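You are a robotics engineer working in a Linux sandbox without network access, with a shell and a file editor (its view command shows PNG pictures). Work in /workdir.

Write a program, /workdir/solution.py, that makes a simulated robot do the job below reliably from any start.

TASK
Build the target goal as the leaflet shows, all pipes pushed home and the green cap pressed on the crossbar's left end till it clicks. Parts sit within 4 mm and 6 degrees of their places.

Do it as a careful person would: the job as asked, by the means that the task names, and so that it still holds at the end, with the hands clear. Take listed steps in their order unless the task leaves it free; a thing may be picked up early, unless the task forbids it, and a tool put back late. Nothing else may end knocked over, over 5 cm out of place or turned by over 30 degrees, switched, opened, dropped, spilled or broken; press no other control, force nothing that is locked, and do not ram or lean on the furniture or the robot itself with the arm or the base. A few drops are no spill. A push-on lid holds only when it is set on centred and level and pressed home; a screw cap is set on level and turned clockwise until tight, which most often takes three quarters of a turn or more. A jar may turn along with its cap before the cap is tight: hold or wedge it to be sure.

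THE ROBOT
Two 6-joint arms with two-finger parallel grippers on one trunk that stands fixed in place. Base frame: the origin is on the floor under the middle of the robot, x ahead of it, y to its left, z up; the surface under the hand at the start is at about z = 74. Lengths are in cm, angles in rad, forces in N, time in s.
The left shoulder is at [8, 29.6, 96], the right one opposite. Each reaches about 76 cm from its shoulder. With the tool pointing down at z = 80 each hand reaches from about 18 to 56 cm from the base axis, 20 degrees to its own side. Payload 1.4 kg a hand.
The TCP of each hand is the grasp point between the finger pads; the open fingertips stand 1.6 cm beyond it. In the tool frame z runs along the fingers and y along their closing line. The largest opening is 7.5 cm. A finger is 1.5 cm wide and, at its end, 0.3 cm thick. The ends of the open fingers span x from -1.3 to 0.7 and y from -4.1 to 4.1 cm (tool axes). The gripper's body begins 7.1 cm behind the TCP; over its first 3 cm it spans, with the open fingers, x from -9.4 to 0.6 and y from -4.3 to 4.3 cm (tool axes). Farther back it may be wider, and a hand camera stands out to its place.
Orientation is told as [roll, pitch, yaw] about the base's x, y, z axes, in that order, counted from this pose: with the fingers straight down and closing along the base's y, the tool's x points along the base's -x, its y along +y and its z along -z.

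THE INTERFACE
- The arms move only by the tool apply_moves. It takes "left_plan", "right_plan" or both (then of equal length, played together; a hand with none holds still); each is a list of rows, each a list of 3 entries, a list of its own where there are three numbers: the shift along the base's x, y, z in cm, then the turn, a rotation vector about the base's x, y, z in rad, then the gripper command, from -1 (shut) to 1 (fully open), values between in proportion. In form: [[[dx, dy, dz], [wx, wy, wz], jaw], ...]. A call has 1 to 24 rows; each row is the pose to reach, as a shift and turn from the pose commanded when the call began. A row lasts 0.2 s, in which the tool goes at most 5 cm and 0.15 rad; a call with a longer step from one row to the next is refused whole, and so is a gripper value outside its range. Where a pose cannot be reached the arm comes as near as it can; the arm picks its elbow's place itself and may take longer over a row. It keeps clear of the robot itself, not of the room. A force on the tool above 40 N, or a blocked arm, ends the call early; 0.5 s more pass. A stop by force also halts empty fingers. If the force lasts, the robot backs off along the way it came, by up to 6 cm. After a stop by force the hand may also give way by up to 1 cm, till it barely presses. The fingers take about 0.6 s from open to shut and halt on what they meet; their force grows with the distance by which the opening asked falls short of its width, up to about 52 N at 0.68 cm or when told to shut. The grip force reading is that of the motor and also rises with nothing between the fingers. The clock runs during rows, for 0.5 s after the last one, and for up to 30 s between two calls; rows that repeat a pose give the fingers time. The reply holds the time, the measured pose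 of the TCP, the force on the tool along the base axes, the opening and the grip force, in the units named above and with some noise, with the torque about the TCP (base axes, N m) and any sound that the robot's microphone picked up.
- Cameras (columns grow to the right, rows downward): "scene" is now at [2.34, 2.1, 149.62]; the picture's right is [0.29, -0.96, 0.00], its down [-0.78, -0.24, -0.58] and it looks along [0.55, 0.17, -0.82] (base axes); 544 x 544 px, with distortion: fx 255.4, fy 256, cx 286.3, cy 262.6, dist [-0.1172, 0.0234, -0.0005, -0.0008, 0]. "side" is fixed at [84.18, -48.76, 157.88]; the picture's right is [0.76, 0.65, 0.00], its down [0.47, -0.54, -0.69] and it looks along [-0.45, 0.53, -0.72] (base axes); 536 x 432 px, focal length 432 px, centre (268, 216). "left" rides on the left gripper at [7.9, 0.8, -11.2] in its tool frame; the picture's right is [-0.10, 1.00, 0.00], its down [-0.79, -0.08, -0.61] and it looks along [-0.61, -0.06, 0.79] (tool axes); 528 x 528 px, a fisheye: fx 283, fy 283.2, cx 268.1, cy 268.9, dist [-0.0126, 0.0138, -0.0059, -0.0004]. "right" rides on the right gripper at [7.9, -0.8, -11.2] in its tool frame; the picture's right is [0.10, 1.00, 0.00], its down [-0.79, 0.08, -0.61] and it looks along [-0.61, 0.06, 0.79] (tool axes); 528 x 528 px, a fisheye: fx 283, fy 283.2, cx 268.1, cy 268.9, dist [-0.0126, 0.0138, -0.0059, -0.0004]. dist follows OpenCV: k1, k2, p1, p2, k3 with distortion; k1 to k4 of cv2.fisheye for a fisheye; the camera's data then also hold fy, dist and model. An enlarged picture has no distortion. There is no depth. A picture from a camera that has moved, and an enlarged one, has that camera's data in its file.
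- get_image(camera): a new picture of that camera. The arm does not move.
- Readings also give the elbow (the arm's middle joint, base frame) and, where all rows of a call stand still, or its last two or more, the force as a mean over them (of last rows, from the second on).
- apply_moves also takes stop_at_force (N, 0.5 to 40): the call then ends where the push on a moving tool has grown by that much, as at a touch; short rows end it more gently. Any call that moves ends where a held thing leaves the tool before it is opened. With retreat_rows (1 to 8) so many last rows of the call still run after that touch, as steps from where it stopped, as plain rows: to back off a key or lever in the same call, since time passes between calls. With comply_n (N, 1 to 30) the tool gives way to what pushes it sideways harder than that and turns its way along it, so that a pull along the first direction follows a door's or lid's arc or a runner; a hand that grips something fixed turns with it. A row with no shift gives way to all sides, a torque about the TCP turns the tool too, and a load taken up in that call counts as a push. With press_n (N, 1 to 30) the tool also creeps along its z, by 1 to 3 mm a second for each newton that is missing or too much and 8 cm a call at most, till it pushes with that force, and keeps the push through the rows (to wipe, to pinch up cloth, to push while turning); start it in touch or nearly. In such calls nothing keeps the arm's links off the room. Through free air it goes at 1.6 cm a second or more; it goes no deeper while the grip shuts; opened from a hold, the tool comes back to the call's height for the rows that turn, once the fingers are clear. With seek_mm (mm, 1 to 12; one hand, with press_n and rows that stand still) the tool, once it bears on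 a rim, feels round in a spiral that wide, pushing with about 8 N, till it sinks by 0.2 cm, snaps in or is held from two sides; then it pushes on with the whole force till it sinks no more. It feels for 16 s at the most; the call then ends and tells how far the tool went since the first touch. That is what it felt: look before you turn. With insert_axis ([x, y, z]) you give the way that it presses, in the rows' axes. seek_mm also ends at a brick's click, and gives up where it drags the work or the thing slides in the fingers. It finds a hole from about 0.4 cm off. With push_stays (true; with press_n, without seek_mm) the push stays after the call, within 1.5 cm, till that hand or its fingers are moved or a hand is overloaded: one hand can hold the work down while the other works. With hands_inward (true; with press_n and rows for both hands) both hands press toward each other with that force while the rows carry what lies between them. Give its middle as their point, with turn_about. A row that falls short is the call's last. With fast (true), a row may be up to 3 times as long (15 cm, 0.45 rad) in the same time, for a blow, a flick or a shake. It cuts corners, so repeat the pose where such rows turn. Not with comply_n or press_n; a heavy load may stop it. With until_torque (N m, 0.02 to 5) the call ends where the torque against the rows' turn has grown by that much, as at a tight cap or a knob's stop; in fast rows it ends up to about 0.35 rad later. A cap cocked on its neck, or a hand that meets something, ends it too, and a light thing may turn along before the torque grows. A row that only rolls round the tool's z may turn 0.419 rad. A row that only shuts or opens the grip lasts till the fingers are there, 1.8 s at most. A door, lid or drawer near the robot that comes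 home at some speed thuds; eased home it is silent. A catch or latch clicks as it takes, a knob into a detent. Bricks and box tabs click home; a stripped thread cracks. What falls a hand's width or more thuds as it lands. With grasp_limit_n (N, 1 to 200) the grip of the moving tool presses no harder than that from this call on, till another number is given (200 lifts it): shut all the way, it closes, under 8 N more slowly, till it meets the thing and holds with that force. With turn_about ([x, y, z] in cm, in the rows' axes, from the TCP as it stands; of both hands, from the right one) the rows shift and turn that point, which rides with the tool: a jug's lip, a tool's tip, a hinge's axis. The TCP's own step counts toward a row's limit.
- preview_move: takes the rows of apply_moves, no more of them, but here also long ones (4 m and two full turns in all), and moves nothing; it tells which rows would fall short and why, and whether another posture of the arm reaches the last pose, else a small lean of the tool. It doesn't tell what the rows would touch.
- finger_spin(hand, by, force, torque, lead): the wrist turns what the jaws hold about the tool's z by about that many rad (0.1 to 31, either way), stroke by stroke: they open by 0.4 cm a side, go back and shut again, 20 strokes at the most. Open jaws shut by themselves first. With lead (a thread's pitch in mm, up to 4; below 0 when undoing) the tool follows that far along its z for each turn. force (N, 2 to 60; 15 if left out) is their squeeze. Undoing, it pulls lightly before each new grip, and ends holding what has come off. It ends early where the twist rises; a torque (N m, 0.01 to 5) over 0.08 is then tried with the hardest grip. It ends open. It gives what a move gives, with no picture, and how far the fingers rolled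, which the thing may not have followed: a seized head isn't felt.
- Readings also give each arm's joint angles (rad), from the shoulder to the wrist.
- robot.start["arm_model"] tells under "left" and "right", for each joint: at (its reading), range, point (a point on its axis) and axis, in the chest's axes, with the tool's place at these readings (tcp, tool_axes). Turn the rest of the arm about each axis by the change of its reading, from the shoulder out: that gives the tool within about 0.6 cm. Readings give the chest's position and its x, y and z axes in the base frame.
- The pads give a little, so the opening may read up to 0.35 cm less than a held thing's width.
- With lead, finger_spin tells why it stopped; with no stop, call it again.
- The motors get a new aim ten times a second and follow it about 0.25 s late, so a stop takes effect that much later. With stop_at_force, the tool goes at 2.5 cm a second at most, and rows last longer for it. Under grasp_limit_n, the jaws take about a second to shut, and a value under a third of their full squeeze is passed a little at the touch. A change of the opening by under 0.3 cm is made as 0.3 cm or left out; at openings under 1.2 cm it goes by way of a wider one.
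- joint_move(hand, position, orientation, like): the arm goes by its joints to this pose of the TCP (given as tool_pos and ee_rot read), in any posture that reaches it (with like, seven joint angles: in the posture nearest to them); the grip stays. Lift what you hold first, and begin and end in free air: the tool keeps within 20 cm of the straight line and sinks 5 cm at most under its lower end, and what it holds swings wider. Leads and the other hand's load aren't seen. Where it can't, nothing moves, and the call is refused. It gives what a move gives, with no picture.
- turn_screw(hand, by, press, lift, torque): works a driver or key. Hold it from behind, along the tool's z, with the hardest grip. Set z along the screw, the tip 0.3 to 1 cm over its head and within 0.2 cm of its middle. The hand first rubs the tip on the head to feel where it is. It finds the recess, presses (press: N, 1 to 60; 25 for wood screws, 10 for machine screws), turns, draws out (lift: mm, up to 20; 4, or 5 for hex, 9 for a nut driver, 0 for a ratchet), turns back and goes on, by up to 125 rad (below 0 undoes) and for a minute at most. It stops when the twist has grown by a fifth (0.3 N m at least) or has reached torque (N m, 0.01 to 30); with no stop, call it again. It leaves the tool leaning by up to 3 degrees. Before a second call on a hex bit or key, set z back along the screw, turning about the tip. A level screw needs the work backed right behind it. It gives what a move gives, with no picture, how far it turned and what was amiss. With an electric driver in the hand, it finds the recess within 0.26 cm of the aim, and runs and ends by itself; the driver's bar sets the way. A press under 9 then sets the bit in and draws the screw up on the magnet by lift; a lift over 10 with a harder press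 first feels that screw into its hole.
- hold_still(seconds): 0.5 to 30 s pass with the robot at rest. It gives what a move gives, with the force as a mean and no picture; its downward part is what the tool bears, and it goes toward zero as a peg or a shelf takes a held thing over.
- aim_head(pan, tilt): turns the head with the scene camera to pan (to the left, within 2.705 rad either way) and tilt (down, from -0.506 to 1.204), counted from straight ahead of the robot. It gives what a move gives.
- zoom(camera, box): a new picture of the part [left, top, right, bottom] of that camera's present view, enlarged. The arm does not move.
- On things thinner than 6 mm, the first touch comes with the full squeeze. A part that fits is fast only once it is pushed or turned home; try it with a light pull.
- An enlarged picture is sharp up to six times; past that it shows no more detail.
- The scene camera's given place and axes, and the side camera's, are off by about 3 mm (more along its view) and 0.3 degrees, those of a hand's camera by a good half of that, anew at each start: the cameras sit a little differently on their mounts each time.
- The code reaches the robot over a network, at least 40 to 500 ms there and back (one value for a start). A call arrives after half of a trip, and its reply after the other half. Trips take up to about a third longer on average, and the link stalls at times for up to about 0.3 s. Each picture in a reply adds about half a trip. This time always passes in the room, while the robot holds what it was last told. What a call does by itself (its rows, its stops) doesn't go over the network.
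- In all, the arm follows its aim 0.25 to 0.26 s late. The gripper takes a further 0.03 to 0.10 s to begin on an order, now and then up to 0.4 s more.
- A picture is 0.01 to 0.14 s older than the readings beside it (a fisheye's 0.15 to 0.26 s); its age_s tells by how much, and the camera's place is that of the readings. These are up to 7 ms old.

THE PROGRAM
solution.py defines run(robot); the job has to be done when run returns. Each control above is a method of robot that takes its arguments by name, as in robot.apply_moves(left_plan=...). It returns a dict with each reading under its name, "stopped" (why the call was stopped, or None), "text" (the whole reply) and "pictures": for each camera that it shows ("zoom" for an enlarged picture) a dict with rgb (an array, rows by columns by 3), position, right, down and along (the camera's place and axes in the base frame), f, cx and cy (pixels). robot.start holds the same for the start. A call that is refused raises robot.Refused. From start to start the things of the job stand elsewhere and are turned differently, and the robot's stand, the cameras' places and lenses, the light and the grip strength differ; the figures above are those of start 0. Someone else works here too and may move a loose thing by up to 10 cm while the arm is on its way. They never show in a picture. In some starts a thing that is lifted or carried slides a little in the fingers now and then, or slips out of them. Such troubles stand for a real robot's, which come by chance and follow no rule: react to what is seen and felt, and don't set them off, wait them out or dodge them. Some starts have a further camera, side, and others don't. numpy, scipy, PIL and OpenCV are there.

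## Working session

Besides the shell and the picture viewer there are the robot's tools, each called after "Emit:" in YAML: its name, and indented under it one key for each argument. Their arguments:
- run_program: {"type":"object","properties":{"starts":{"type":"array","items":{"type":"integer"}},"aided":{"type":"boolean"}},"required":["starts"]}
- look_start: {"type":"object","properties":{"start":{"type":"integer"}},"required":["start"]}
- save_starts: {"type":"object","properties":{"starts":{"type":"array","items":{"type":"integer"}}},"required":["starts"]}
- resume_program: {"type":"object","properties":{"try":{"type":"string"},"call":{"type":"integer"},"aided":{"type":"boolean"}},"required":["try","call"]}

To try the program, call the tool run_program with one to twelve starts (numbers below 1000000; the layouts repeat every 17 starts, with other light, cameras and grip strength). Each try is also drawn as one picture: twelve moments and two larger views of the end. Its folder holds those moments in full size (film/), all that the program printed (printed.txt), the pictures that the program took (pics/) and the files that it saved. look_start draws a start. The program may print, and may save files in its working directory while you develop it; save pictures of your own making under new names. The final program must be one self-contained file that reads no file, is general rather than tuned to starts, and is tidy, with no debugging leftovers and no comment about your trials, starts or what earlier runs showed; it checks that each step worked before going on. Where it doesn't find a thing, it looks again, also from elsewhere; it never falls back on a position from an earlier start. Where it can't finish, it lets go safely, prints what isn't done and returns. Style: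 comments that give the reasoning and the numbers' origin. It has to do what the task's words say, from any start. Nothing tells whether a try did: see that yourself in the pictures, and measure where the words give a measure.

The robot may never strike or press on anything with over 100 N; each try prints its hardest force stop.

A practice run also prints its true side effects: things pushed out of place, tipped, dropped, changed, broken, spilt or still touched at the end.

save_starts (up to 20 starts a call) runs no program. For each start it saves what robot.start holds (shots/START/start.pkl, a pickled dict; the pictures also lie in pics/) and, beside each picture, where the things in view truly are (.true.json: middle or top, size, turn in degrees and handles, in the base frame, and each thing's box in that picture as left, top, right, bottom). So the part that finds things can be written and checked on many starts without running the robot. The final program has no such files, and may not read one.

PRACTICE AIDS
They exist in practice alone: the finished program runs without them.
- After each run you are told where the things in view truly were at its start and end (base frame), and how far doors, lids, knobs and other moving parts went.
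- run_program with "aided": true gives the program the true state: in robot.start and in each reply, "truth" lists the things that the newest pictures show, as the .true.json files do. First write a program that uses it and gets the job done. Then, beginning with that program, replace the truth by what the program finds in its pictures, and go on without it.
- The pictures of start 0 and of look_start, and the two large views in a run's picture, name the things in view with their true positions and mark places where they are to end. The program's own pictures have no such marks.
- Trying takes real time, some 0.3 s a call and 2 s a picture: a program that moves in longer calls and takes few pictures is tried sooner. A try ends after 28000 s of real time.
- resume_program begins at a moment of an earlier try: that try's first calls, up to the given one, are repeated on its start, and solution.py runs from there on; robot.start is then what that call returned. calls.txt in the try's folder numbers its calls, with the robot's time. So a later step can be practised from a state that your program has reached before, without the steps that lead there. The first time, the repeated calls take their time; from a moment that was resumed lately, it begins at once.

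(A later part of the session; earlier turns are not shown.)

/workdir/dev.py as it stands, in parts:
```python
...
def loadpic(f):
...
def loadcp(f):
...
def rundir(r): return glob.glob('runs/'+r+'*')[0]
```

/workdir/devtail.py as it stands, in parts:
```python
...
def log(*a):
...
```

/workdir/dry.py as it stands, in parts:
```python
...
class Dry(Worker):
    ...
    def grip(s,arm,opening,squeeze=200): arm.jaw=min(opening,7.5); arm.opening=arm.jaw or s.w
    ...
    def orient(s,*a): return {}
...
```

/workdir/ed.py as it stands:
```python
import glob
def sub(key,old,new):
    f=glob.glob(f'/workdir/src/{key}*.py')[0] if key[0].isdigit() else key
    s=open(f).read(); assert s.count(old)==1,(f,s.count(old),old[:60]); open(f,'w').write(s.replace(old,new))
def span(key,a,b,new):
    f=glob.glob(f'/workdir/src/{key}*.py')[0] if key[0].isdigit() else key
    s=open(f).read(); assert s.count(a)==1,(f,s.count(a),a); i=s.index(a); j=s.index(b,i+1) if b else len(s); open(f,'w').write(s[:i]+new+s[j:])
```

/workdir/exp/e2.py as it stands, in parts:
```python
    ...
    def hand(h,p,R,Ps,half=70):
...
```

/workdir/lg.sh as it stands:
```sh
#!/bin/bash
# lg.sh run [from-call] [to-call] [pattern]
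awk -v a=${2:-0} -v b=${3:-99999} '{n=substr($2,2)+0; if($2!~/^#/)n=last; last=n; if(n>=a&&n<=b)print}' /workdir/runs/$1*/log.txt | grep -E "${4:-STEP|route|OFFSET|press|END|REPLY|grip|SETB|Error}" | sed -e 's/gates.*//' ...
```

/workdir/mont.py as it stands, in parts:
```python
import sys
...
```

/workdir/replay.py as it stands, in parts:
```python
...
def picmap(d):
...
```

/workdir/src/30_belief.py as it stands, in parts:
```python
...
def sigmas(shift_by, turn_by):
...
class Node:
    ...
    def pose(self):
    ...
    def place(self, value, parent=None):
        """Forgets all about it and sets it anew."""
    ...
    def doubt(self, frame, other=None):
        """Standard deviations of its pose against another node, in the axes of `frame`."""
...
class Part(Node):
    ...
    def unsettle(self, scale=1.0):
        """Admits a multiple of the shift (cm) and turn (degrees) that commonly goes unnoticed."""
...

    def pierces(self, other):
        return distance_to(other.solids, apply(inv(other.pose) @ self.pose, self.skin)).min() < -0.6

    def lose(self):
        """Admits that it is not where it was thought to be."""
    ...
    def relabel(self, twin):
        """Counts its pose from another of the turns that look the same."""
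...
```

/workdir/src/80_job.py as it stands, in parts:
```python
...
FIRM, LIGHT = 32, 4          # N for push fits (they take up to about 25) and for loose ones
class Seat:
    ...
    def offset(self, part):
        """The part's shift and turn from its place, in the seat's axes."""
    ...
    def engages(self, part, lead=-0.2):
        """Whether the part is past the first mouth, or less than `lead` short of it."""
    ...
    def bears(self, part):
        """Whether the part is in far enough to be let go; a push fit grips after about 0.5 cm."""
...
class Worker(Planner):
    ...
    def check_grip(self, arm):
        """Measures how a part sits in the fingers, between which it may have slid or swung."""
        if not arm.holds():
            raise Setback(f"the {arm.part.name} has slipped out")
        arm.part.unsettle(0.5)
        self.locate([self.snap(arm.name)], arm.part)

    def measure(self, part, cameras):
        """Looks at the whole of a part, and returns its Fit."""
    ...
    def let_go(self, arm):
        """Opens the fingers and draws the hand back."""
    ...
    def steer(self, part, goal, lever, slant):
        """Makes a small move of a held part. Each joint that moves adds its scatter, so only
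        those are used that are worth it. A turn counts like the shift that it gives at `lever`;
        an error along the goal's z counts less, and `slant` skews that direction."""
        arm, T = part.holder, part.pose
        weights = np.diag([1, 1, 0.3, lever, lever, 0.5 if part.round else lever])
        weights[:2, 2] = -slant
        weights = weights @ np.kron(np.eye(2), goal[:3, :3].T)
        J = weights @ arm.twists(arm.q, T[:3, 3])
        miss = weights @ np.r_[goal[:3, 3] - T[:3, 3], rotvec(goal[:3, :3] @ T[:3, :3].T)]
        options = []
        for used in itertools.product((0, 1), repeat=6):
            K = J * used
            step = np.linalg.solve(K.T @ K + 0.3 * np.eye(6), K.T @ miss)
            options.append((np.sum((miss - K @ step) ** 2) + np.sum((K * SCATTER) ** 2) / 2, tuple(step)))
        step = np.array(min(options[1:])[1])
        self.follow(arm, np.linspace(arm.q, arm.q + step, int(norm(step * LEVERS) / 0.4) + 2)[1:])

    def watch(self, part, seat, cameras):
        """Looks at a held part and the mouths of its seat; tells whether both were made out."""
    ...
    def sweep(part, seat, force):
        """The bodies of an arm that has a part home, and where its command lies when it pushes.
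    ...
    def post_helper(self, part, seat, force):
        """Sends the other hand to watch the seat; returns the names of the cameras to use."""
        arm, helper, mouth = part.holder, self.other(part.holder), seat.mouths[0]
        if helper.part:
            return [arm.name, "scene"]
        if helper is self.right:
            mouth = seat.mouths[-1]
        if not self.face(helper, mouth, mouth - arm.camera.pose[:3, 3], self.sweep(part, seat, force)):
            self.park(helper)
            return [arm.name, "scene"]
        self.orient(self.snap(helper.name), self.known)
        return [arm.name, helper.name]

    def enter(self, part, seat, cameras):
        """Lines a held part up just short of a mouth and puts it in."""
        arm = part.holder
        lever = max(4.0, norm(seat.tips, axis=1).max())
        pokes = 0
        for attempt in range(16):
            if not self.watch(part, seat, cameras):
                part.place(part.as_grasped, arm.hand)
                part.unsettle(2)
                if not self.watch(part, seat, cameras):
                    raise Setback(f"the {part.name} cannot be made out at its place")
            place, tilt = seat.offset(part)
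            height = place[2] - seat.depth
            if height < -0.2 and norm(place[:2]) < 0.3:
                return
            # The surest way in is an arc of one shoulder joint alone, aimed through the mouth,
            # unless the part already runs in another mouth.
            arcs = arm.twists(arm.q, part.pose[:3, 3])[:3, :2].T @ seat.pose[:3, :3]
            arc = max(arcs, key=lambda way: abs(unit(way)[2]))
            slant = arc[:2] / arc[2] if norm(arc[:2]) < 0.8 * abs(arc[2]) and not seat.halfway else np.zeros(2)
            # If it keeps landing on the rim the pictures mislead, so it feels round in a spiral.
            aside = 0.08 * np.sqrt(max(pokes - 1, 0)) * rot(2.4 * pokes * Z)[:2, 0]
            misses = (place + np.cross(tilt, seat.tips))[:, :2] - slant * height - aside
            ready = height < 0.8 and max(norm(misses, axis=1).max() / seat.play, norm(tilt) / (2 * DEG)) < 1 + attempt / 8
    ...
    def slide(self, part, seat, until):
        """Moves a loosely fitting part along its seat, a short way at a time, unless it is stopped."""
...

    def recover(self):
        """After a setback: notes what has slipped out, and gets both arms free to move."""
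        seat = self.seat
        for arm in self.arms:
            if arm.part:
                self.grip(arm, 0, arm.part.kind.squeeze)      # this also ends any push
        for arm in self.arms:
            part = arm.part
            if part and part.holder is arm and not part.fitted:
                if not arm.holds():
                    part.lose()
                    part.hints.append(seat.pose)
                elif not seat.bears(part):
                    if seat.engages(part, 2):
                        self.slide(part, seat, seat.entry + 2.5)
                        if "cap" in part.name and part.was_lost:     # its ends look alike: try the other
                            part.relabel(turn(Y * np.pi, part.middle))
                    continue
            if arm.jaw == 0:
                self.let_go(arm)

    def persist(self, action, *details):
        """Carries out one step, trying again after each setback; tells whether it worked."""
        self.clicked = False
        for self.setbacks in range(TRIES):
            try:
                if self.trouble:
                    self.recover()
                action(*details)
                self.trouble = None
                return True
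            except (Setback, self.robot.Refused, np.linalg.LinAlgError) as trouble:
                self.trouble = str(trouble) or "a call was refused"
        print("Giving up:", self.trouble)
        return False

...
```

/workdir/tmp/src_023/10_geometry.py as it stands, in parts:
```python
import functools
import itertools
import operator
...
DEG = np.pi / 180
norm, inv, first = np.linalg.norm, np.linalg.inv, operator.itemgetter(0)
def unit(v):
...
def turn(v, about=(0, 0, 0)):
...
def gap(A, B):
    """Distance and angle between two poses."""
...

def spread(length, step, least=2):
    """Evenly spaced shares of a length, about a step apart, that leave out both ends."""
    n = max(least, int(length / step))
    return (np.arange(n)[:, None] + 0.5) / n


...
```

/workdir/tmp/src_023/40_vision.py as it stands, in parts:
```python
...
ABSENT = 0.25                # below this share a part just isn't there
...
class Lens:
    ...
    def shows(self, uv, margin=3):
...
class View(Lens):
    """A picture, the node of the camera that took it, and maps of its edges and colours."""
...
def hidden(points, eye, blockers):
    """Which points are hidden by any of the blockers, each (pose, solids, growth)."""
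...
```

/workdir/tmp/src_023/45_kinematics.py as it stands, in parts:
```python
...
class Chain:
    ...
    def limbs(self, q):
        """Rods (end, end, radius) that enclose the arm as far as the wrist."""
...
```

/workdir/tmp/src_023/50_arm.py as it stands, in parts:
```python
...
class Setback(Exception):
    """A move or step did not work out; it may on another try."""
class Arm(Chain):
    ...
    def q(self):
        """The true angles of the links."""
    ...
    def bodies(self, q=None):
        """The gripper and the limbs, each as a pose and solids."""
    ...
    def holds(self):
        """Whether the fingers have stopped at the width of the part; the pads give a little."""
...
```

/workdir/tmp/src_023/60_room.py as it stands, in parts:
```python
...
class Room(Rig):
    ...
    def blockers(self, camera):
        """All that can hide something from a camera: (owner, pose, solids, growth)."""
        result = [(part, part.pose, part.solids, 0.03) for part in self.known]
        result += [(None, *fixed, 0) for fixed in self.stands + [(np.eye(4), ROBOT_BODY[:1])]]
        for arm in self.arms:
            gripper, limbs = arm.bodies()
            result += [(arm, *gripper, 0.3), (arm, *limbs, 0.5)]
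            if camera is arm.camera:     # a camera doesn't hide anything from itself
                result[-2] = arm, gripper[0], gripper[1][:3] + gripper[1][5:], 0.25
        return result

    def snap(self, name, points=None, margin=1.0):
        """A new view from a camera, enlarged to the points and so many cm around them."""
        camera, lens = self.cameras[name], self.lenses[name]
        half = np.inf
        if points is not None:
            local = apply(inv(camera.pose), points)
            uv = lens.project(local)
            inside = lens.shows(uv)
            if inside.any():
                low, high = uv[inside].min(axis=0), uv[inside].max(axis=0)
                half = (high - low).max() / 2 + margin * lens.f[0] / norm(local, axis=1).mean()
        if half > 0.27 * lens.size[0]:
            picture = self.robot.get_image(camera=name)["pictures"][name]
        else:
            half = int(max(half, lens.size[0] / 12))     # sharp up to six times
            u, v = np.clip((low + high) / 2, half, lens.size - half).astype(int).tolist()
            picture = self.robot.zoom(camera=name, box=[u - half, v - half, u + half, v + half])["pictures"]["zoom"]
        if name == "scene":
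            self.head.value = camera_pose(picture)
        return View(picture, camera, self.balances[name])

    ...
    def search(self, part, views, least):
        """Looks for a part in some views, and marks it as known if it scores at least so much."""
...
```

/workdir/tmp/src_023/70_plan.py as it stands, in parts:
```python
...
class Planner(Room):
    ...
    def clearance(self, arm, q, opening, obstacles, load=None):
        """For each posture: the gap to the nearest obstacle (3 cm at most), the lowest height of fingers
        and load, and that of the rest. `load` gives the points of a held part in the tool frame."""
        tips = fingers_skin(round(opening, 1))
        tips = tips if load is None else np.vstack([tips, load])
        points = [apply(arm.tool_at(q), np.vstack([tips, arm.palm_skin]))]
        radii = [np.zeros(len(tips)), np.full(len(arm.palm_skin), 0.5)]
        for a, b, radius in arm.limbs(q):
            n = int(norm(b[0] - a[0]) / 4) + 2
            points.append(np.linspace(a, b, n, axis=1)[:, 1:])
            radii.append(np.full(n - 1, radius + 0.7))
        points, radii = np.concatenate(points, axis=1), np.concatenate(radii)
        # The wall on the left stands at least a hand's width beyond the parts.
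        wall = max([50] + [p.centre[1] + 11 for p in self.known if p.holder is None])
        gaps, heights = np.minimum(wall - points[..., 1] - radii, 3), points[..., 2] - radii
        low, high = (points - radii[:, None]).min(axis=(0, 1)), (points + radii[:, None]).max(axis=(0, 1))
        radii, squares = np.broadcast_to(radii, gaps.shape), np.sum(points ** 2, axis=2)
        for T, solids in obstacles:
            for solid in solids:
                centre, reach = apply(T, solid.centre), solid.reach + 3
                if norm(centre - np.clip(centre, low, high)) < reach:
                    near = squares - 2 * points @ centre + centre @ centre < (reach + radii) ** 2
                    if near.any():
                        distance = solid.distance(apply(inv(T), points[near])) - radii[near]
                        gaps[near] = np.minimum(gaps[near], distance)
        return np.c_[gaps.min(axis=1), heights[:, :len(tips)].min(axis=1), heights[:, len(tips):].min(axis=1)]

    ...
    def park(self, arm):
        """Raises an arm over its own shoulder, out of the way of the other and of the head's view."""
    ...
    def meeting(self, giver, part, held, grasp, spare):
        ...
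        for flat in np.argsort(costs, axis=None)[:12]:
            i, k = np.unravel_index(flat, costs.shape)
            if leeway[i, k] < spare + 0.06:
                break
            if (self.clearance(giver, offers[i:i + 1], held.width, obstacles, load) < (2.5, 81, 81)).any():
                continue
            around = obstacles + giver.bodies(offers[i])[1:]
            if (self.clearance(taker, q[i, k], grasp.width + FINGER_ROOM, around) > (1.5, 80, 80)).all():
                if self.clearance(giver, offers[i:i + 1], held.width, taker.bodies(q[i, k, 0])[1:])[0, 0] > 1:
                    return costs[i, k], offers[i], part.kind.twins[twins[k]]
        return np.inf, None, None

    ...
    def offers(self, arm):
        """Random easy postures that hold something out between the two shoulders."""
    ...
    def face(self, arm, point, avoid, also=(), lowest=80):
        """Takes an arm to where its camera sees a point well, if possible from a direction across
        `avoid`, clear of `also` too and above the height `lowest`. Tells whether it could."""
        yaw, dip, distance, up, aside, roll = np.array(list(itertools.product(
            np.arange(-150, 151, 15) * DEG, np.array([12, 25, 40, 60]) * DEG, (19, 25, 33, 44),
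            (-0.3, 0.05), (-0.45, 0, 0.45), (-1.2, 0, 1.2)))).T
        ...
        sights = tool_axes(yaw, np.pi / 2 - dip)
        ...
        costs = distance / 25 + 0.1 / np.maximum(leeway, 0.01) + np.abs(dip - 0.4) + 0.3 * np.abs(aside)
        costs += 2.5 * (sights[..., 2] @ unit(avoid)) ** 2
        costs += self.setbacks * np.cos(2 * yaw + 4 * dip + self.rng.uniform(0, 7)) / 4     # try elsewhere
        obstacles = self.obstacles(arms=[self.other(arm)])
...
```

View /workdir/tmp/m.png

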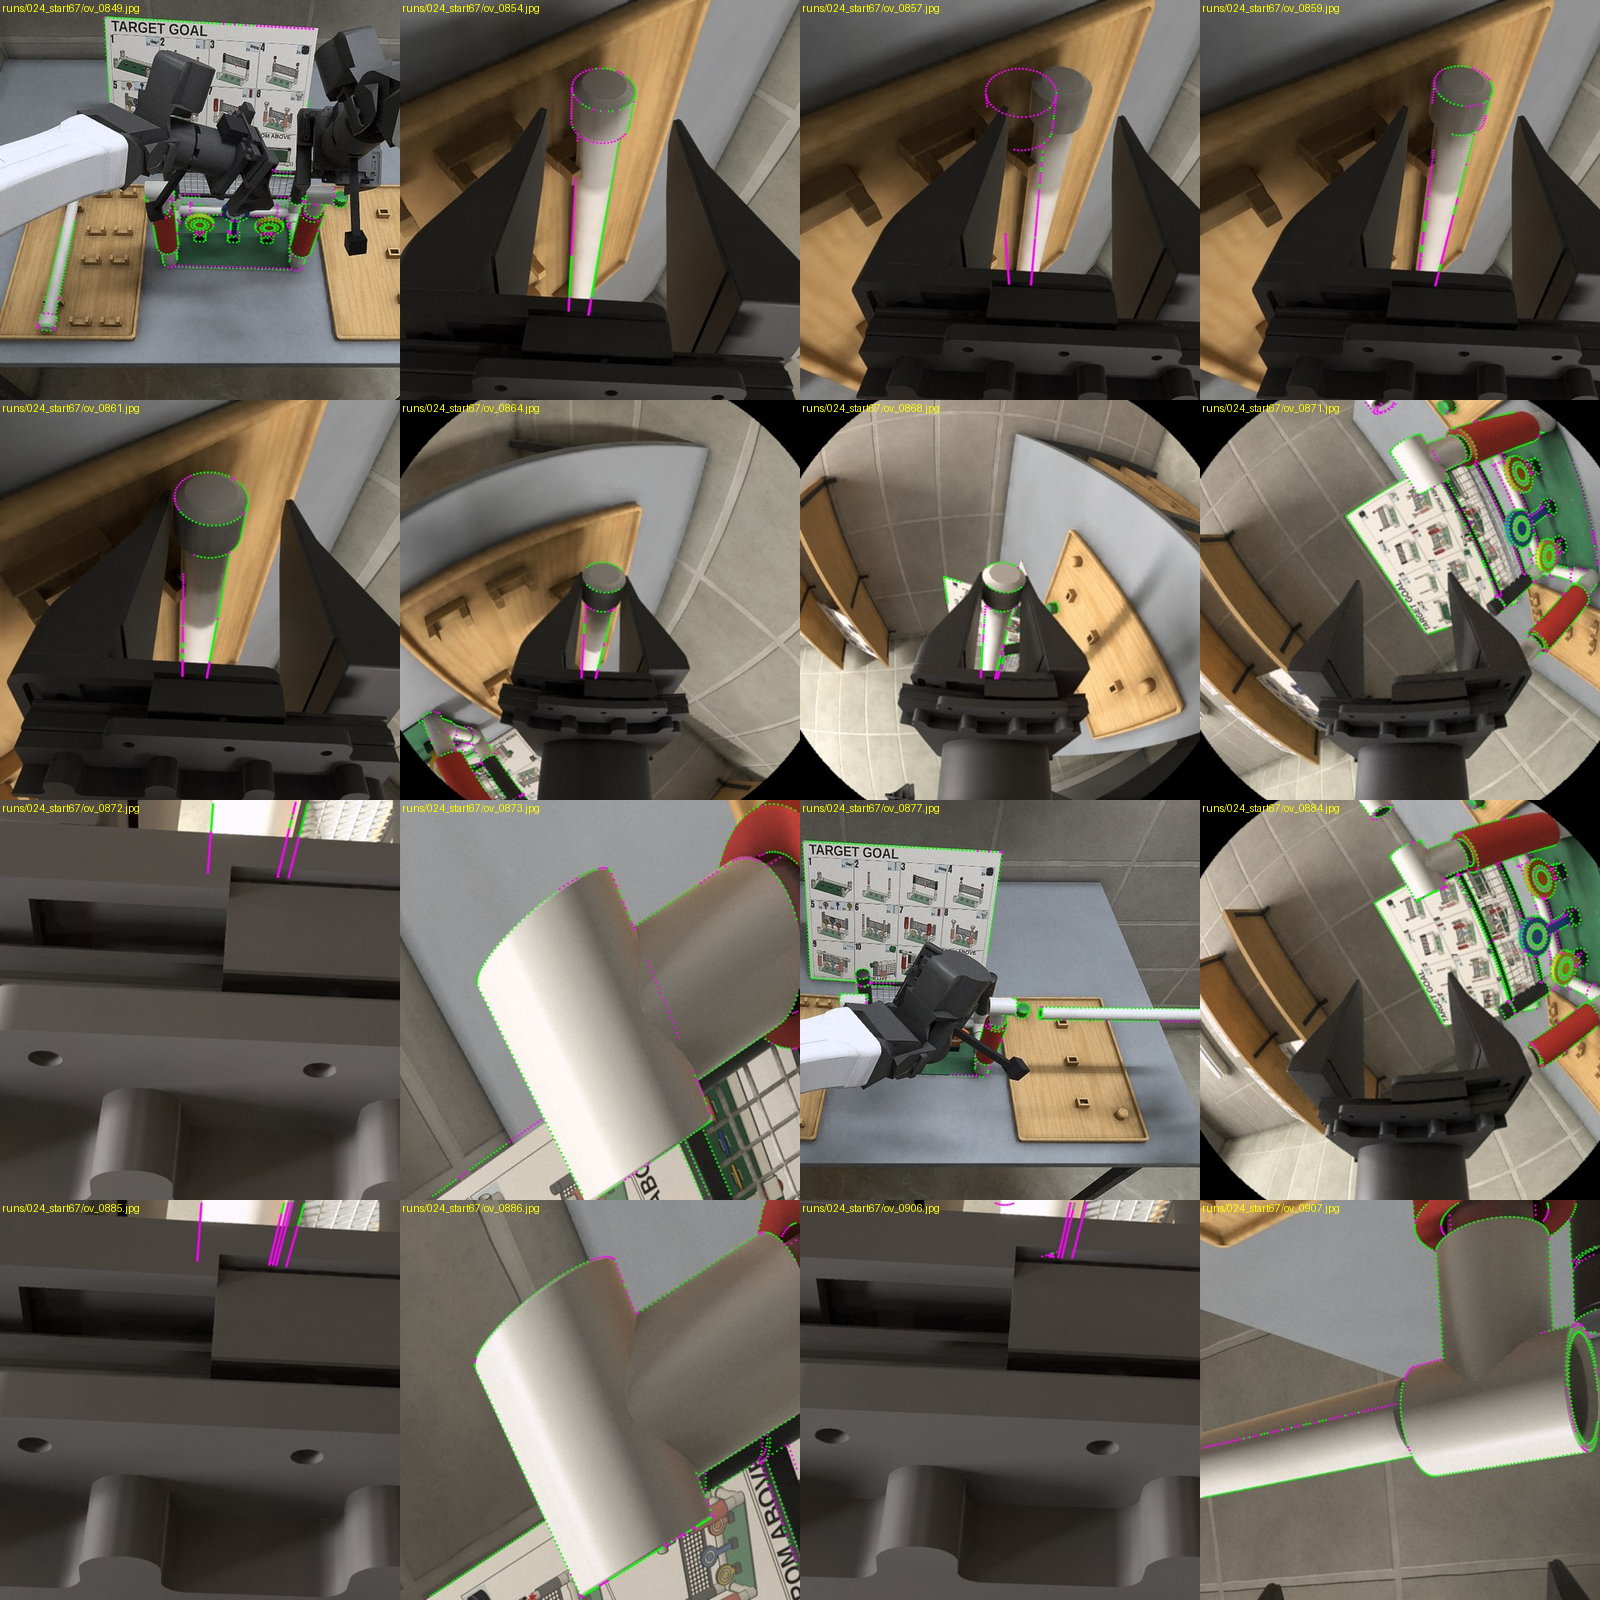

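```bash
cd /workdir && cat replay.py; grep -n "STEP [6-9]" runs/024_start67/log.txt; W=170 ./lg.sh 024_start67 500 640 "STEP|route|OFFSET|press|END|REPLY|grip|SETB|LOST|search|TRUE frame" | cut -c1-170
```

```text
"""replay.py run from_call stop1,stop2,...  : replays recorded replies through the run's own code; pickles the job just before the given calls"""
import os; os.environ.setdefault('OPENBLAS_NUM_THREADS','1')
import sys,glob,json,pickle,numpy as np
from PIL import Image
def picmap(d):
    calls,_=pickle.load(open(d+'/calls.pkl','rb'))
    fs=sorted([f for f in glob.glob(d+'/pics/*.json') if not os.path.basename(f).startswith('000_')],key=lambda f:int(os.path.basename(f).split('_')[0]))
    ns=[c[0] for c in calls if c[3]['pictures']]
    return calls,dict(zip(ns,fs[len(fs)-len(ns):]))
if __name__=='__main__':
    d=os.path.abspath(glob.glob('runs/'+sys.argv[1]+'*')[0]); stops=[int(x) for x in sys.argv[2].split(',')]
    calls,pm=picmap(d); calls={c[0]:c for c in calls}
    G={'__name__':'sol'}; exec(compile(open(d+'/solution_used.py').read(),'sol','exec'),G)
    os.makedirs('tmp/rp',exist_ok=True); os.chdir('tmp/rp')
    class Done(BaseException): pass
    J=[None]
    class Fake:
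        start=pickle.load(open(d+'/start.pkl','rb'))
        class Refused(Exception): pass
        def __getattr__(s,name):
            def f(**k):
                n=G['Tap'].n+1
                if n in stops:
                    G['_P'](open('../st_%s_%d.pkl'%(sys.argv[1],n),'wb')).dump((J[0],n,0)); stops.remove(n)
                    if not stops or any(n<c<min(stops) for c in cps): raise Done
                c=calls[n]; assert c[1]==name,(n,name,c[1])
                r=dict(c[3]); r['pictures']={a:dict(v,rgb=np.array(Image.open(pm[n][:-4]+'png').convert('RGB'))) for a,v in r['pictures'].items()}
                return r
            return f
    cps=[int(f[-8:-4]) for f in glob.glob(d+'/cp_*.pkl')]
    G['Room'].study=G['Room'].study.__closure__[2].cell_contents
    while stops:
        tap=G['Tap'](Fake()); c=[c for c in cps if c<min(stops)]
        if c: J[0],G['Tap'].n,tag=G['_load'](d+'/cp_%04d.pkl'%max(c),tap); job=J[0]
        else:
            job=tag=None; init=G['Worker'].__init__
            def i2(s,r): init(s,r); J[0]=s
            G['Worker'].__init__=i2
        try: G['experiment'](tap,job,tag)
        except Done: pass
525:1047 #374 STEP 6 orange target
600:1142 #421 STEP 7 blue target
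678:1242 #469 STEP 8 long pipe
749:1353 #515 STEP 9 long pipe
#500 press 12 F [ 0.8 -0.5 9.2] [-0.18 -0.13 1.93] [-0.48 0.61 0. ] 2.01
#501 press 16 F [ 0.1 0.2 12.4] [-0.23 -0.21 1.58] [-0.78 0.88 0. ] 2.01
#502 press 20 F [ 1.6 0.3 13.1] [-0.42 -0.36 -0.15] [-2.08 1.85 0. ] 2.01
#503 press 20 F [-2.1 1.3 18.9] [-0.42 -0.34 -0.73] [-1.76 2.11 0. ] 2.01
#504 press 20 F [-2.9 1.3 20.6] [-0.43 -0.33 -0.75] [-1.66 2.19 0. ] 2.01
#505 press 24 F [-2.6 1. 24. ] [-0.45 -0.35 -0.91] [-1.4 2.35 0. ] 2.01
#506 press 28 F [-2.8 0.9 28.9] [-0.49 -0.3 -1.06] [-1.22 2.52 0. ] 2.01
#507 press 7.0 F [-2.6 -0.8 9. ] [-0.25 -0.04 -0.52] [-0.34 1.47 0. ] 2.01
#508 press 0 F [-2.9 0.8 2. ] [-0.11 0.02 -0.11] [ 0.02 0.94 -0. ] 2.01
#511 grip left (3.8099999999999996,) 3.81 0.0
#514 END [-0.01 -0.02 0. ] [ 0.12 0.95 -0. ]
#515 TRUE frame [54.8 -5.1 76.9] -89.0 0 believed [54.7 -4.88 73.78]
#515 STEP 9 long pipe
#516 route long pipe [41. 22.87 76.64] pick right at[-0.1 0. 8.7] z[-0.9 0. -0.5] x[-0.5 0. 0.9] w2.1 0.7s
#528 grip right (0, 200) 2.01 55.3
#530 route long pipe [40.89 22.77 80.85] fit 0.2s
#538 OFFSET [-0.04 -0.24 6.95] [ 0.4 -0.34 0. ] 
#541 OFFSET [0.2 0.14 4.28] [ 1.14 1.23 -0. ] 
#544 OFFSET [0.04 0.04 3.14] [ 0.2 -0.38 0. ] 
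#546 press 4 F [-0.3 -2.2 2.3] [-0.06 -0.04 2.8 ] [ 0.3 -0.62 0. ] 2.0
#548 OFFSET [-0.04 -0.06 2.86] [ 0.26 -0.75 0. ] 
#550 press 4 F [-0.4 -2.9 2.6] [-0.07 -0.05 2.75] [ 0.17 -0.48 0. ] 2.0
#552 OFFSET [ 0.01 -0.03 2.81] [ 0.19 -0.55 0. ] 
#554 press 4 F [ 0.1 -1.7 2.8] [-0. -0.16 2.79] [-0.56 -0.95 0. ] 2.0
#556 OFFSET [-0.01 -0.03 2.82] [-0.5 -1.02 0. ] 
#558 press 4 F [0.8 0.2 3. ] [0.01 0.11 2.86] [-0.49 -1.22 0. ] 2.0
#560 OFFSET [ 0. -0.01 2.9 ] [-0.52 -1.26 0. ] 
#563 OFFSET [-0.01 0.04 3.05] [-0.24 -0.45 0. ] 
#565 press 4 F [ 0. -0.2 3.1] [-0.08 -0.07 2.86] [-0.21 -0.97 0. ] 2.0
#567 OFFSET [-0. -0.06 2.98] [-0.38 -1.06 0. ] 
#569 press 4 F [0.8 1.4 4.1] [ 0.01 -0.04 2.95] [-0.63 -0.55 0. ] 2.0
#571 OFFSET [ 0. -0.05 2.98] [-0.49 -0.45 0. ] 
#574 OFFSET [-0.02 0.07 3.29] [ 0.81 0.35 -0. ] 
#577 OFFSET [-0.03 0.06 3.1 ] [-0.92 0.47 0. ] 
#579 press 4 F [-0. 0.8 3.7] [-0.04 0. 3.06] [-0.3 -0.3 0. ] 2.0
#581 OFFSET [-0.03 0.06 3.07] [-0.28 -0.34 0. ] 
#584 OFFSET [-0.04 0.09 3.18] [ 1.16 0.87 -0. ] 
#587 OFFSET [-0.04 0.09 3.2 ] [ 1.36 0.21 -0. ] 
#589 press 4 F [-0.4 0. 3.6] [-0.05 -0.16 3.05] [-0.46 -0.76 0. ] 2.0
#591 OFFSET [ 0. -0.03 3.04] [-0.7 -0.96 0. ] 
#592 SETBACK the long pipe does not go in
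#593 grip right (0, 200) 2.0 55.1
#595 route long pipe [ 48.78 -17.33 88.65] fit 0.3s
#604 OFFSET [ 1.07 -0.8 6.85] [-1.26 -1.41 0. ] 
#607 OFFSET [0.53 0.37 4.18] [ 0.79 -0.18 0. ] 
#610 OFFSET [0.13 0.18 3.65] [ 0.84 0.68 -0. ] 
#612 press 4 F [-0.4 -1.4 2.4] [-0.11 0. 2.6 ] [ 1.03 0.31 -0. ] 2.0
#614 OFFSET [-0.01 -0.04 2.73] [ 0.97 0.03 -0. ] 
#615 press 4 F [ 0. -0.6 2.6] [-0.01 -0.03 2.74] [ 1. 0.01 -0. ] 2.0
#616 press 8 F [-0.6 -1.4 6.2] [-0.11 0.02 2.58] [ 1.24 0.35 -0. ] 2.0
#617 press 12 F [ 0.7 -1.1 9.9] [-0.17 0.09 2.33] [ 1.31 0.64 -0. ] 2.0
#618 press 16 F [ 0.1 -0.7 14. ] [-0.23 0.04 2.06] [ 1.18 0.88 -0. ] 2.0
#619 press 20 F [ 1.1 -0.3 14.9] [-0.32 0.05 1.03] [ 1.14 1.3 -0. ] 2.0
#620 press 20 F [ 0.9 0. 15.4] [-0.26 0.11 0.23] [ 1.26 1.19 -0. ] 2.0
#621 press 20 F [ 1.1 -1. 17.8] [-0.29 0.08 -0.25] [ 1.16 1.31 -0. ] 2.0
#622 press 24 F [-0.7 0.4 24.2] [-0.45 -0.02 -0.4 ] [ 1.1 1.56 -0. ] 2.0
#623 press 28 F [-1. -0.9 28. ] [-0.6 -0.15 -0.78] [ 0.73 1.98 -0. ] 2.0
#624 press 32 F [-3.2 -0.6 33.4] [-0.68 -0.2 -0.93] [ 0.61 2.21 -0. ] 2.0
#625 press 8.0 F [-3. -0.6 11.6] [-0.06 0.01 -0.06] [ 0.01 0.14 -0. ] 2.01
#626 press 0 F [-1.1 -0. 2.6] [ 0.1 -0. 0.28] [-0.17 -0.51 0. ] 2.01
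#629 grip right (3.8099999999999996,) 3.81 0.0
#632 END [-0.02 0.06 -0.01] [ 0.23 0.12 -0. ]
#633 TRUE frame [54.3 -4.8 76.9] -92.0 0 believed [54.17 -4.5 73.77]
#633 STEP 10 pad
#635 route pad [36.47 33.98 79.87] pick left at[-0.1 0. 7.4] z[ 0.7 0. -0.7] x[-0.7 0. -0.7] w4.0 1.0s
```

```bash
cd /workdir && cat > tmp/pokes.py <<'EOF'
import glob,re,sys,collections,numpy as np
out=collections.defaultdict(list)
for d in sorted(glob.glob('runs/02[2-9]*')+glob.glob('runs/03*')):
    name=None;seq=[]
    for l in open(d+'/log.txt'):
        m=re.search(r'STEP \d+ (.*)',l)
        if m or 'DONE' in l:
            if name: out[name.split()[-1]].append((d[5:],seq))
            name=m and m[1];seq=[]
        m=re.search(r'OFFSET \[([^\]]*)\].*gates (\S+)',l)
        if m:
            v=np.array(m[1].split(),float); h=v[2]-float(m[2])
            if h<0.12: seq.append('%d/%d'%(h*100,np.hypot(*v[:2])*100))
for n,rs in out.items():
    print(n,' | '.join(' '.join(s[:7]) for d,s in rs))
EOF
python3 - < tmp/pokes.py
```

```text
pipe -37/8 | -39/8 | -26/3 | -25/5 | -38/1 | 8/58 -37/4 | -42/9 | -41/17 | -51/13 | -46/7 | -26/5 | -23/5 | -31/4 | -32/2 | -36/6 | -28/6 | 7/7 -38/6 | 5/9 -35/5 | -27/4 | -24/3 | 7/6 -30/10 | -28/6 | -27/13 | -8/12 -44/4 | -34/4 | -38/5 | -39/4 | -36/3 | -28/1 | -22/6 | -39/2 | -1/17 2/8 -15/9 -23/2 | 11/16 8/19 -28/4 | -28/2 | -30/6 | -12/5 -9/1 -14/2 -21/0 | -28/2 | -28/5 | -36/9 | -25/2 | -32/3 | -36/3 | -34/9 | -37/3 | -46/7 | -13/7 -18/3 -17/3 -9/1 5/4 -1/6 -1/5
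net 8/18 -47/6 | -74/2 | -82/2 | -24/14 | -1/23 -74/3 | 7/18 9/12 0/24 -4/19 -66/9 | -76/3 | -17/20 -19/10 -62/13 | -39/11 | -84/11 | -80/11 | -58/3
cap -85/5 | -112/13 | -39/5 | -73/10 | -62/7 | -107/2 | -134/7 | -68/3 | -62/5 | -12/5 -118/14 | -103/2 | 8/1 -93/16 | -31/5 | -90/3 |  | -125/16 | -21/3 | -42/10 | -11/9 -102/6 | -66/4 | -88/3 | -75/2 | -72/4 | -4/7 -48/1 | -54/7 | -62/4 | -66/4 | 9/27 -61/4 | -76/5 | -83/2 | -52/8
target -42/4 | -36/8 | -72/5 | -60/4 | -40/4 | -60/5 | -108/5 | 7/5 7/5 7/5 8/5 7/29 8/10 6/9 | -109/5 | 4/6 -33/5 | -83/7 | -85/3 | 1/7 1/4 -74/5 | -73/5 | 3/20 5/20 -81/6 | -107/6 | -4/10 0/6 -91/4 | -77/6 | -81/8 | -73/6 | -70/4 | -74/5 | -72/5 | -65/6 | -68/2 | -46/7 | -79/4 | -50/3 | -55/1 | -65/5 | 8/5 -40/4 | -32/4 | -69/5
pad -64/9 | -74/6 | -73/7 | 8/13 -124/14 | -69/6 | 9/2 -70/5 | -3/33 -69/9 | -59/11 | -56/4 | -57/10 | -49/4 | -196/55 -16/23 -11/10 -89/8 | -163/25 | -6/7 -46/3 | -48/4 | 11/7 -63/16 | -62/4 | -47/8 | -53/2 | -65/5 | -49/1 | -51/5
tee -29/13 | -23/8 | -29/5 | -25/10 |  | -35/7 | -25/6 | -18/11 -37/5 | -27/4 | -31/9 | -27/9 | -27/2 | -23/5 | -25/4 | -27/1 | -52/1 | -17/8 -19/10 -17/11 -23/14 | -25/1 | -25/6 | -25/6 | -23/10
crossbar -71/14 -48/6 | -40/6 9/20 -5/52 -8/44 11/17 11/8 2/27 | -42/9 -58/5 | -55/2 -39/11 | 1/101 -21/11 -59/8 | -46/7 -53/13 |  | -49/6 -61/9 | 4/34 -46/25 -55/4 | 
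```

```bash
cd /workdir && time python3 - 024_start67 854,857,868,872,906 < replay.py; ls tmp/st_024*
```

```text
tmp/st_024_start67_854.pkl
tmp/st_024_start67_857.pkl
tmp/st_024_start67_868.pkl
tmp/st_024_start67_872.pkl
tmp/st_024_start67_906.pkl
real	0m22.042s
user	0m21.404s
sys	0m0.486s
```

```bash
cd /workdir && cat > tmp/t67.py <<'EOF'
from dev import *
d=rundir('024_start67'); calls,pm=picmap(d)
job=loadcp('tmp/st_024_start67_906.pkl'); part=job.right.part; seat=job.seat
ns=iter([906,907])
def snap(name,*a):
    n=next(ns); return View(loadpic(pm[n]),job.cameras[name],job.balances[name])
job.snap=snap
_ref=refine
def refine(belief,sets,prior,step,reaches):
    s=_ref(belief,sets,prior,step,reaches)
    m=lambda x: x@np.linalg.pinv(prior[0],1e-12)@x
    print('   ',[(e.part.name,len(e)) for e in sets],reaches,'maha in %.0f out %.0f'%(m(step),m(s)),seat.offset(part)[1]/DEG)
    return s
import dev; dev.refine=refine
print(seat.offset(part),part.doubt(part.pose,seat.hosts[0])*sigmas(1,1/DEG))
print(job.watch(part,seat,['right','left']))
print(seat.offset(part),part.doubt(part.pose,seat.hosts[0])*sigmas(1,1/DEG))
print(gap(part.value,part.as_grasped),job.right.hand.value)
EOF
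python3 - < tmp/t67.py
```

```text
(array([ 1.613, -0.917, 31.932]), array([-0.024, -0.035,  0.   ])) [2.282 0.75  0.352 1.326 3.944 0.943]Traceback (most recent call last):
  File "<stdin>", line 16, in <module>
  File "/workdir/src/80_job.py", line 227, in watch
    views = [self.snap(name, mouth + stretch, 2.5) for name, mouth in itertools.product(cameras, seat.mouths)]
             ~~~~~~~~~^^^^^^^^^^^^^^^^^^^^^^^^^^^^
  File "<stdin>", line 6, in snap
StopIteration
```

```bash
cd /workdir && sed -i 's/seat=job.seat$/seat=job.seat.halfway/' tmp/t67.py && python3 - < tmp/t67.py
```

```text
(array([ 1.612, -0.918, 20.276]), array([-0.024, -0.036,  0.   ])) [2.255 0.685 0.345 1.186 3.882 0.665]
    [('net', 45)] (5, 3.5) maha in 1 out 1 [-1.416 -2.01   0.   ]
    [('net', 44)] (2.5, 2) maha in 1 out 1 [-1.407 -2.02   0.   ]
    [('net', 45)] (5, 3.5) maha in 0 out 1 [-1.424 -1.924  0.   ]
    [('net', 45)] (2.5, 2) maha in 1 out 1 [-1.424 -1.924  0.   ]
    [('net', 149), ('black cap', 19)] (5, 3.5) maha in 15 out 17 [ 0.946  0.521 -0.   ]
    [('net', 140), ('black cap', 22)] (2.5, 2) maha in 17 out 15 [ 0.832  0.72  -0.   ]
    [('net', 29), ('pad', 74), ('tee', 345), ('black cap', 30)] (5, 3.5) maha in 0 out 1 [-1.352 -2.056  0.   ]
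    [('net', 29), ('pad', 74), ('tee', 346), ('black cap', 30)] (2.5, 2) maha in 1 out 0 [-1.352 -2.084  0.   ]
    [('net', 29), ('pad', 74), ('tee', 345), ('black cap', 30)] (5, 3.5) maha in 0 out 1 [-1.352 -2.04   0.   ]
    [('net', 29), ('pad', 74), ('tee', 346), ('black cap', 30)] (2.5, 2) maha in 1 out 0 [-1.352 -2.083  0.   ]
    [('crossbar', 42), ('crossbar', 131)] (5, 3.5) maha in 15 out 16 [ -2.78  -11.872   0.   ]
    [('crossbar', 46), ('crossbar', 131)] (2.5, 2) maha in 16 out 15 [ -2.702 -11.664   0.   ]
    [('crossbar', 133)] (5, 3.5) maha in 18 out 11 [ -2.468 -10.633   0.   ]
    [('crossbar', 83), ('crossbar', 133)] (2.5, 2) maha in 11 out 8 [-2.138 -8.837  0.   ]
    [('crossbar', 125)] (5, 3.5) maha in 12 out 3 [ -3.256 -14.207   0.   ]
    [('crossbar', 132)] (2.5, 2) maha in 3 out 3 [ -3.248 -14.373   0.   ]
True
(array([ 8.653, -1.91 , 20.813]), array([-0.057, -0.251,  0.   ])) [0.577 0.091 0.961 0.289 1.822 1.88 ]
(np.float64(7.125644031086688), np.float64(0.2170761225604653)) [[ 1.    -0.    -0.002 -0.002]
 [ 0.     1.     0.002  0.007]
 [ 0.002 -0.002  1.    -0.005]
 [ 0.     0.     0.     1.   ]]
```

```bash
cd /workdir && rm -rf tmp/src_024 && cp -r src tmp/src_024 && python3 - <<'EOF'
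from ed import *
sub('60','''            gripper, limbs = arm.bodies()
            result += [(arm, *gripper, 0.3), (arm, *limbs, 0.5)]
            if camera is arm.camera:     # a camera doesn't hide anything from itself
                result[-2] = arm, gripper[0], gripper[1][:3] + gripper[1][5:], 0.25
''','''            (T, gripper), limbs = arm.bodies()
            result.append((arm, *limbs, 0.5))
            if camera is arm.camera:     # the palm and fingers hide things from it, but not its own body
                result += [(camera, T, gripper[:3], 0.5), (arm, T, gripper[5:], 0.25)]
            else:
                result.append((arm, T, gripper, 0.3))
''')
sub('60','''            inside = lens.shows(uv)
            if inside.any():''','''            palm = [b[1:] for b in self.blockers(camera) if b[0] is camera]
            inside = lens.shows(uv) & ~hidden(np.array(points), camera.pose[:3, 3], palm)
            if inside.any():''')
sub('70','''        gaps, heights = np.minimum(wall - points[..., 1] - radii, 3), points[..., 2] - radii
''','''        gaps, heights = np.minimum(wall - points[..., 1] - radii, 3), points[..., 2] - radii
        if load is not None:     # a long part can reach back to the arm that carries it
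            own = [distance_to_line(points[:, :len(tips)], a[:, None], b[:, None]) - radius
                   for a, b, radius in arm.limbs(q)]
            gaps[:, :len(tips)] = np.minimum(gaps[:, :len(tips)], np.min(own, axis=0) - 1)
''')
sub('70','''                if self.clearance(giver, offers[i:i + 1], held.width, taker.bodies(q[i, k, 0])[1:])[0, 0] > 1:
''','''                limbs = taker.bodies(q[i, k, 0])[1:]
                if self.clearance(giver, offers[i:i + 1], held.width, limbs, load)[0, 0] > 1:
''')
sub('10','''def spread(length''','''def distance_to_line(points, a, b):
    """Distance of points from the stretch between a and b."""
    along = np.sum((points - a) * (b - a), axis=-1) / np.sum((b - a) ** 2, axis=-1)
    return norm(points - a - np.clip(along, 0, 1)[..., None] * (b - a), axis=-1)


def spread(length''')
sub('80','''        if not arm.holds():
            raise Setback(f"the fingers missed the {part.name}")
''','''        if not arm.holds():
            if part.hints:       # something else may have been taken for it
                part.lose()
            raise Setback(f"the fingers missed the {part.name}")
''')
sub('80','''        step = np.array(min(options[1:])[1])
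''','''        step = np.clip(min(options[1:])[1], np.minimum(arm.low + 0.04 - arm.q, 0), np.maximum(arm.high - 0.04 - arm.q, 0))
''')
sub('80','''        if not self.face(helper, mouth, mouth - arm.camera.pose[:3, 3], self.sweep(part, seat, force)):
            self.park(helper)
            return [arm.name, "scene"]
        self.orient(self.snap(helper.name), self.known)
        return [arm.name, helper.name]
''','''        # A hand doesn't see the far end of the crossbar that it holds.
        cameras = [arm.name, "scene"] if part.name == "crossbar" else [arm.name]
        sights = [mouth - self.cameras[name].pose[:3, 3] for name in cameras]
        if not self.face(helper, mouth, sights, self.sweep(part, seat, force)):
            self.park(helper)
            return [arm.name, "scene"]
        self.orient(self.snap(helper.name), self.known)
        return cameras + [helper.name]
''')
sub('70','''        costs += 2.5 * (sights[..., 2] @ unit(avoid)) ** 2
''','''        costs += 2.5 * np.sum((sights[..., 2] @ unit(np.atleast_2d(avoid)).T) ** 2, axis=1)
''')
sub('70','''if possible from a direction across
        `avoid`, clear''','''if possible across the directions
        to `avoid`, clear''')
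sub('80','''                part.place(part.as_grasped, arm.hand)
                part.unsettle(2)
''','''                part.rewind()
''')
sub('30','''    def pierces(self''','''    def rewind(self):
        """Goes back to how it sat when the fingers closed, as later fits seem to have gone astray."""
        self.place(self.as_grasped, self.holder.hand)
        self.unsettle(2)

    def pierces(self''')
sub('80','''            if height < -0.2 and norm(place[:2]) < 0.3:
                return
''','''            # A push fit takes only 0.1 to 0.4 cm freely.
            if height < (-0.1 if pokes > 1 and seat.force == FIRM else -0.2) and norm(place[:2]) < 0.3:
                return
''')
span('80','''    def recover(self):''','''    def persist(self''','''    def withdraw(self, part, seat):
        """Draws a held part back from a seat that it didn't go into, as far as the arm can."""
        if self.measure(part, [part.holder.name, "scene"]).share < ABSENT:
            part.rewind()
            self.measure(part, [part.holder.name, "scene"])
        with contextlib.suppress(Setback):
            self.slide(part, seat, seat.entry + 2.5)
        if "cap" in part.name and part.was_lost:     # its ends look alike, so it may be the other one
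            part.relabel(turn(Y * np.pi, part.middle))

    def recover(self):
        """After a setback: notes what has slipped out, and gets both arms free to move."""
        seat = self.seat
        for arm in self.arms:
            if arm.part:
                self.grip(arm, 0, arm.part.kind.squeeze)      # this also ends any push
        for arm in self.arms:
            part = arm.part
            if part and part.holder is arm and not part.fitted:
                if not arm.holds():
                    part.lose()
                    part.hints.append(seat.pose)
                elif not seat.bears(part):
                    if seat.engages(part, 2):
                        self.withdraw(part, seat)
                    continue
            if arm.jaw == 0:
                self.let_go(arm)

''')
sub('10','import functools\n','import contextlib\nimport functools\n')
EOF
cat dry.py dry.sh; ./lg.sh 024_start67 908 912 "." | head -30; tail -30 runs/024_start67/log.txt | cut -c1-150 | head -12
```

```text
"""kinematic dry run of the planner on true layouts"""
from dev import *
GREEN=[(57,-11),(63,-27),(53.5,-26),(59,-32.5),(52,-32),(50.5,-33),(60,-30),(76.5,-33),(68,-30.5),(64,-33),(61,-26),(54.5,-27),(67,-15.5),(50.5,-26),(67,-20),(57,-32.5),(63,-28)]
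NAMES={'goal frame':'frame','post pad':'pad','tee fitting':'tee','slip cap':'black cap','net panel':'net'}
ONLY=eval(os.environ.get("ONLY","()"))
class R:
    class Refused(Exception): pass
class Dry(Worker):
    def setq(s,arm,q): arm.read({arm.name+'_joint angles':np.insert(q,2,0),arm.name+'_opening':arm.opening,arm.name+'_force':[0,0,0]}); arm.command=arm.motors
    def follow(s,arm,post):
        post=np.atleast_2d(post); s.rows+=len(post); s.setq(arm,post[-1])
    def send(s,*a,**k): pass
    def grip(s,arm,opening,squeeze=200): arm.jaw=min(opening,7.5); arm.opening=arm.jaw or s.w
    def close(s,arm,part,grasp): s.w=grasp.width-.1; Worker.close(s,arm,part,grasp)
    def snap(s,*a): return None
    def orient(s,*a): return {}
    def locate(s,*a): return Fit(1,1,100)
    def review(s,v): pass
    def watch(s,*a): return True
    def enter(s,part,seat,cameras): s.glide(part.holder,seat.in_line(part,seat.depth-.5)@inv(part.value))
    def push_home(s,part,seat,least):
        s.glide(part.holder,seat.in_line(part,0)@inv(part.value))
        s.clicked=True
        st=min(a.strength(a.q,seat.pose[:3,2],seat.pose[:3,3]) for a in s.arms if a.part)
        if st<min(seat.force,28): s.note('%dN'%st)
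        if b:=seat.hosts[0].holder:
            a=part.holder; res=[]
            for F in (16,24,32):
                push,at=-F*seat.pose[:3,2],part.pose[:3,3]
                qa,qb=a.q+a.strain(a.q,push,at),b.q+b.strain(b.q,-push,at)
                res.append(round(float(s.clearance(a,qa[None],3,b.bodies(qb))[0,0]),1))
            s.note('GAP%s lee%.2f/%.2f zl%s zr%s'%(res,a.leeway(qa),b.leeway(qb),a.hand.pose[:3,2].round(1),b.hand.pose[:3,2].round(1)))
    def note(s,t): s.out.append(t)
    def route(s,part,seat,*a):
        t=time.time(); r=Worker.route(s,part,seat,*a)
        if a: s.note("TIGHT"); return r
        s.note(r[0]+(r[1].name[0].upper() if r[0]=='pick' else '')+('(%.0fs)'%(time.time()-t) if time.time()-t>3 else '')+(gname(r[2]) if s.verbose and r[0] in('pick','pass') else '')); return r
    def post_helper(s,part,seat,force):
        t=time.time(); r=Worker.post_helper(s,part,seat,force)
        h=s.other(part.holder); m=seat.mouths[-1 if h is s.right else 0]; d=m-(s.scene if 'scene' in r else h.camera).pose[:3,3]
        s.note(('NO' if 'scene' in r else '')+'%d/%d'%(norm(d),np.degrees(np.arccos(abs(unit(d)@unit(m-part.holder.camera.pose[:3,3])))))+('(%ds)'%(time.time()-t) if time.time()-t>3 else ''))
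        return r
def make(n,verbose=False):
    r=R(); r.start=pickle.load(open(f'shots/{n}/start.pkl','rb')); job=Dry(r); job.rows=0; job.out=[]; job.verbose=verbose
    for a in job.arms: a.value=a.value*0
    L={}
    for f in glob.glob(f'shots/{n}/pics/*.true.json'):
        for t in json.load(open(f))['things']: L[(t['name'],tuple(t['centre']))]=t
    def put(name,T):
        p=[p for p in job.parts if p.name==name and not p.known][0]; p.place(T); p.known=True; job.note_support(p)
    for t in L.values():
        c=np.array(t['centre']);Rz=rot(Z*(t['yaw']+90)*DEG)
        put(NAMES.get(t['name'],t['name']),pose(c,Rz@rot(-Y*90*DEG))@shift(-Z*t['size'][2]/2) if t['tilt']>45 else pose((c[0],c[1],t['foot_top_z'][0]),Rz))
    put('green cap',shift((*GREEN[n],74)))
    f=job.frame.pose[:3,3]; put('leaflet',shift((f[0]+(14 if n==15 else 18),f[1],74)))
    for a in job.arms: job.setq(a,PARKED)
    return job
def go(job,n,hook=None):
    res=[]
    for i,(name,seat) in enumerate(job.steps()):
        job.out=[]; t=time.time()
        like=[p for p in job.parts if p.name==name and not p.fitted]
        part=min(like,key=lambda p:norm(p.centre-seat.mouths[0]))
        if hook: hook(job,i,part,seat)
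        if ONLY and i not in ONLY: part.place(seat.pose); part.fitted=True; part.attach(job.frame); continue
        try: job.install(part,seat)
        except Setback as e:
            job.note('!!!! %s'%e)
            for a in job.arms: a.part=None; a.jaw=a.opening=4; job.setq(a,PARKED)
            for p in job.parts: p.holder=None
            part.place(seat.pose); part.fitted=True; part.attach(job.frame)
        res.append('%d%s:'%(i,name[0])+' '.join(job.out).replace('pickL fit','L').replace('pickR fit','R'))
    print(n,' | '.join(res),flush=True)
if __name__=='__main__':
    for n in sys.argv[1:]: go(make(int(n)),int(n))
def upto(n,k,verbose=False):
    job=make(n,verbose)
    for i,(name,seat) in enumerate(job.steps()):
        part=min([p for p in job.parts if p.name==name and not p.fitted],key=lambda p:norm(p.centre-seat.mouths[0]))
        if i==k: return job,part,seat
        part.place(seat.pose); part.fitted=True; part.attach(job.frame)
cd /workdir; (python3 - 0 1 2 3 4 5 6 7 < dry.py > tmp/d1.txt 2>&1 & python3 - 8 9 10 11 12 13 14 15 16 < dry.py > tmp/d2.txt 2>&1; wait); cat tmp/d1.txt tmp/d2.txt | sed -e 's/pick//g' -e 's/ fit//g' -e 's/ | /|/g' -e 's/ pass/>/g' -e 's/ \(1[0-9]\|2[0-9]\)\/[6-9][0-9]//g' -e 's/|[0-9]*\([a-z]\):/|\1/g' -e 's/ zl.*//'
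#909 REPLY ['right hand out of reach, approached as far as the arm can: row 6 (row 6: joint 6 at its end (1 is at the shoulder); short by 0.4 cm and 0
#909 SETBACK the arm fell short
#911 grip right (0, 200) 2.72 55.3
#911 SETBACK a straight move is out of reach
#912 grip right (0, 200) 2.72 54.7
#912 SETBACK a straight move is out of reach
2425 #913 SETBACK a straight move is out of reach
2426 #914   grip right (0, 200) 2.72 55.5
2426 #914 SETBACK a straight move is out of reach
2428 #915   grip right (0, 200) 2.72 55.2
2428 #915 SETBACK a straight move is out of reach
2429 #916   grip right (0, 200) 2.72 54.7
2429 #916 SETBACK a straight move is out of reach
2431 #917   grip right (0, 200) 2.72 55.2
2431 #917 SETBACK a straight move is out of reach
2432 #918   grip right (0, 200) 2.72 55.5
2432 #918 SETBACK a straight move is out of reach
2434 #919   grip right (0, 200) 2.72 54.8
```

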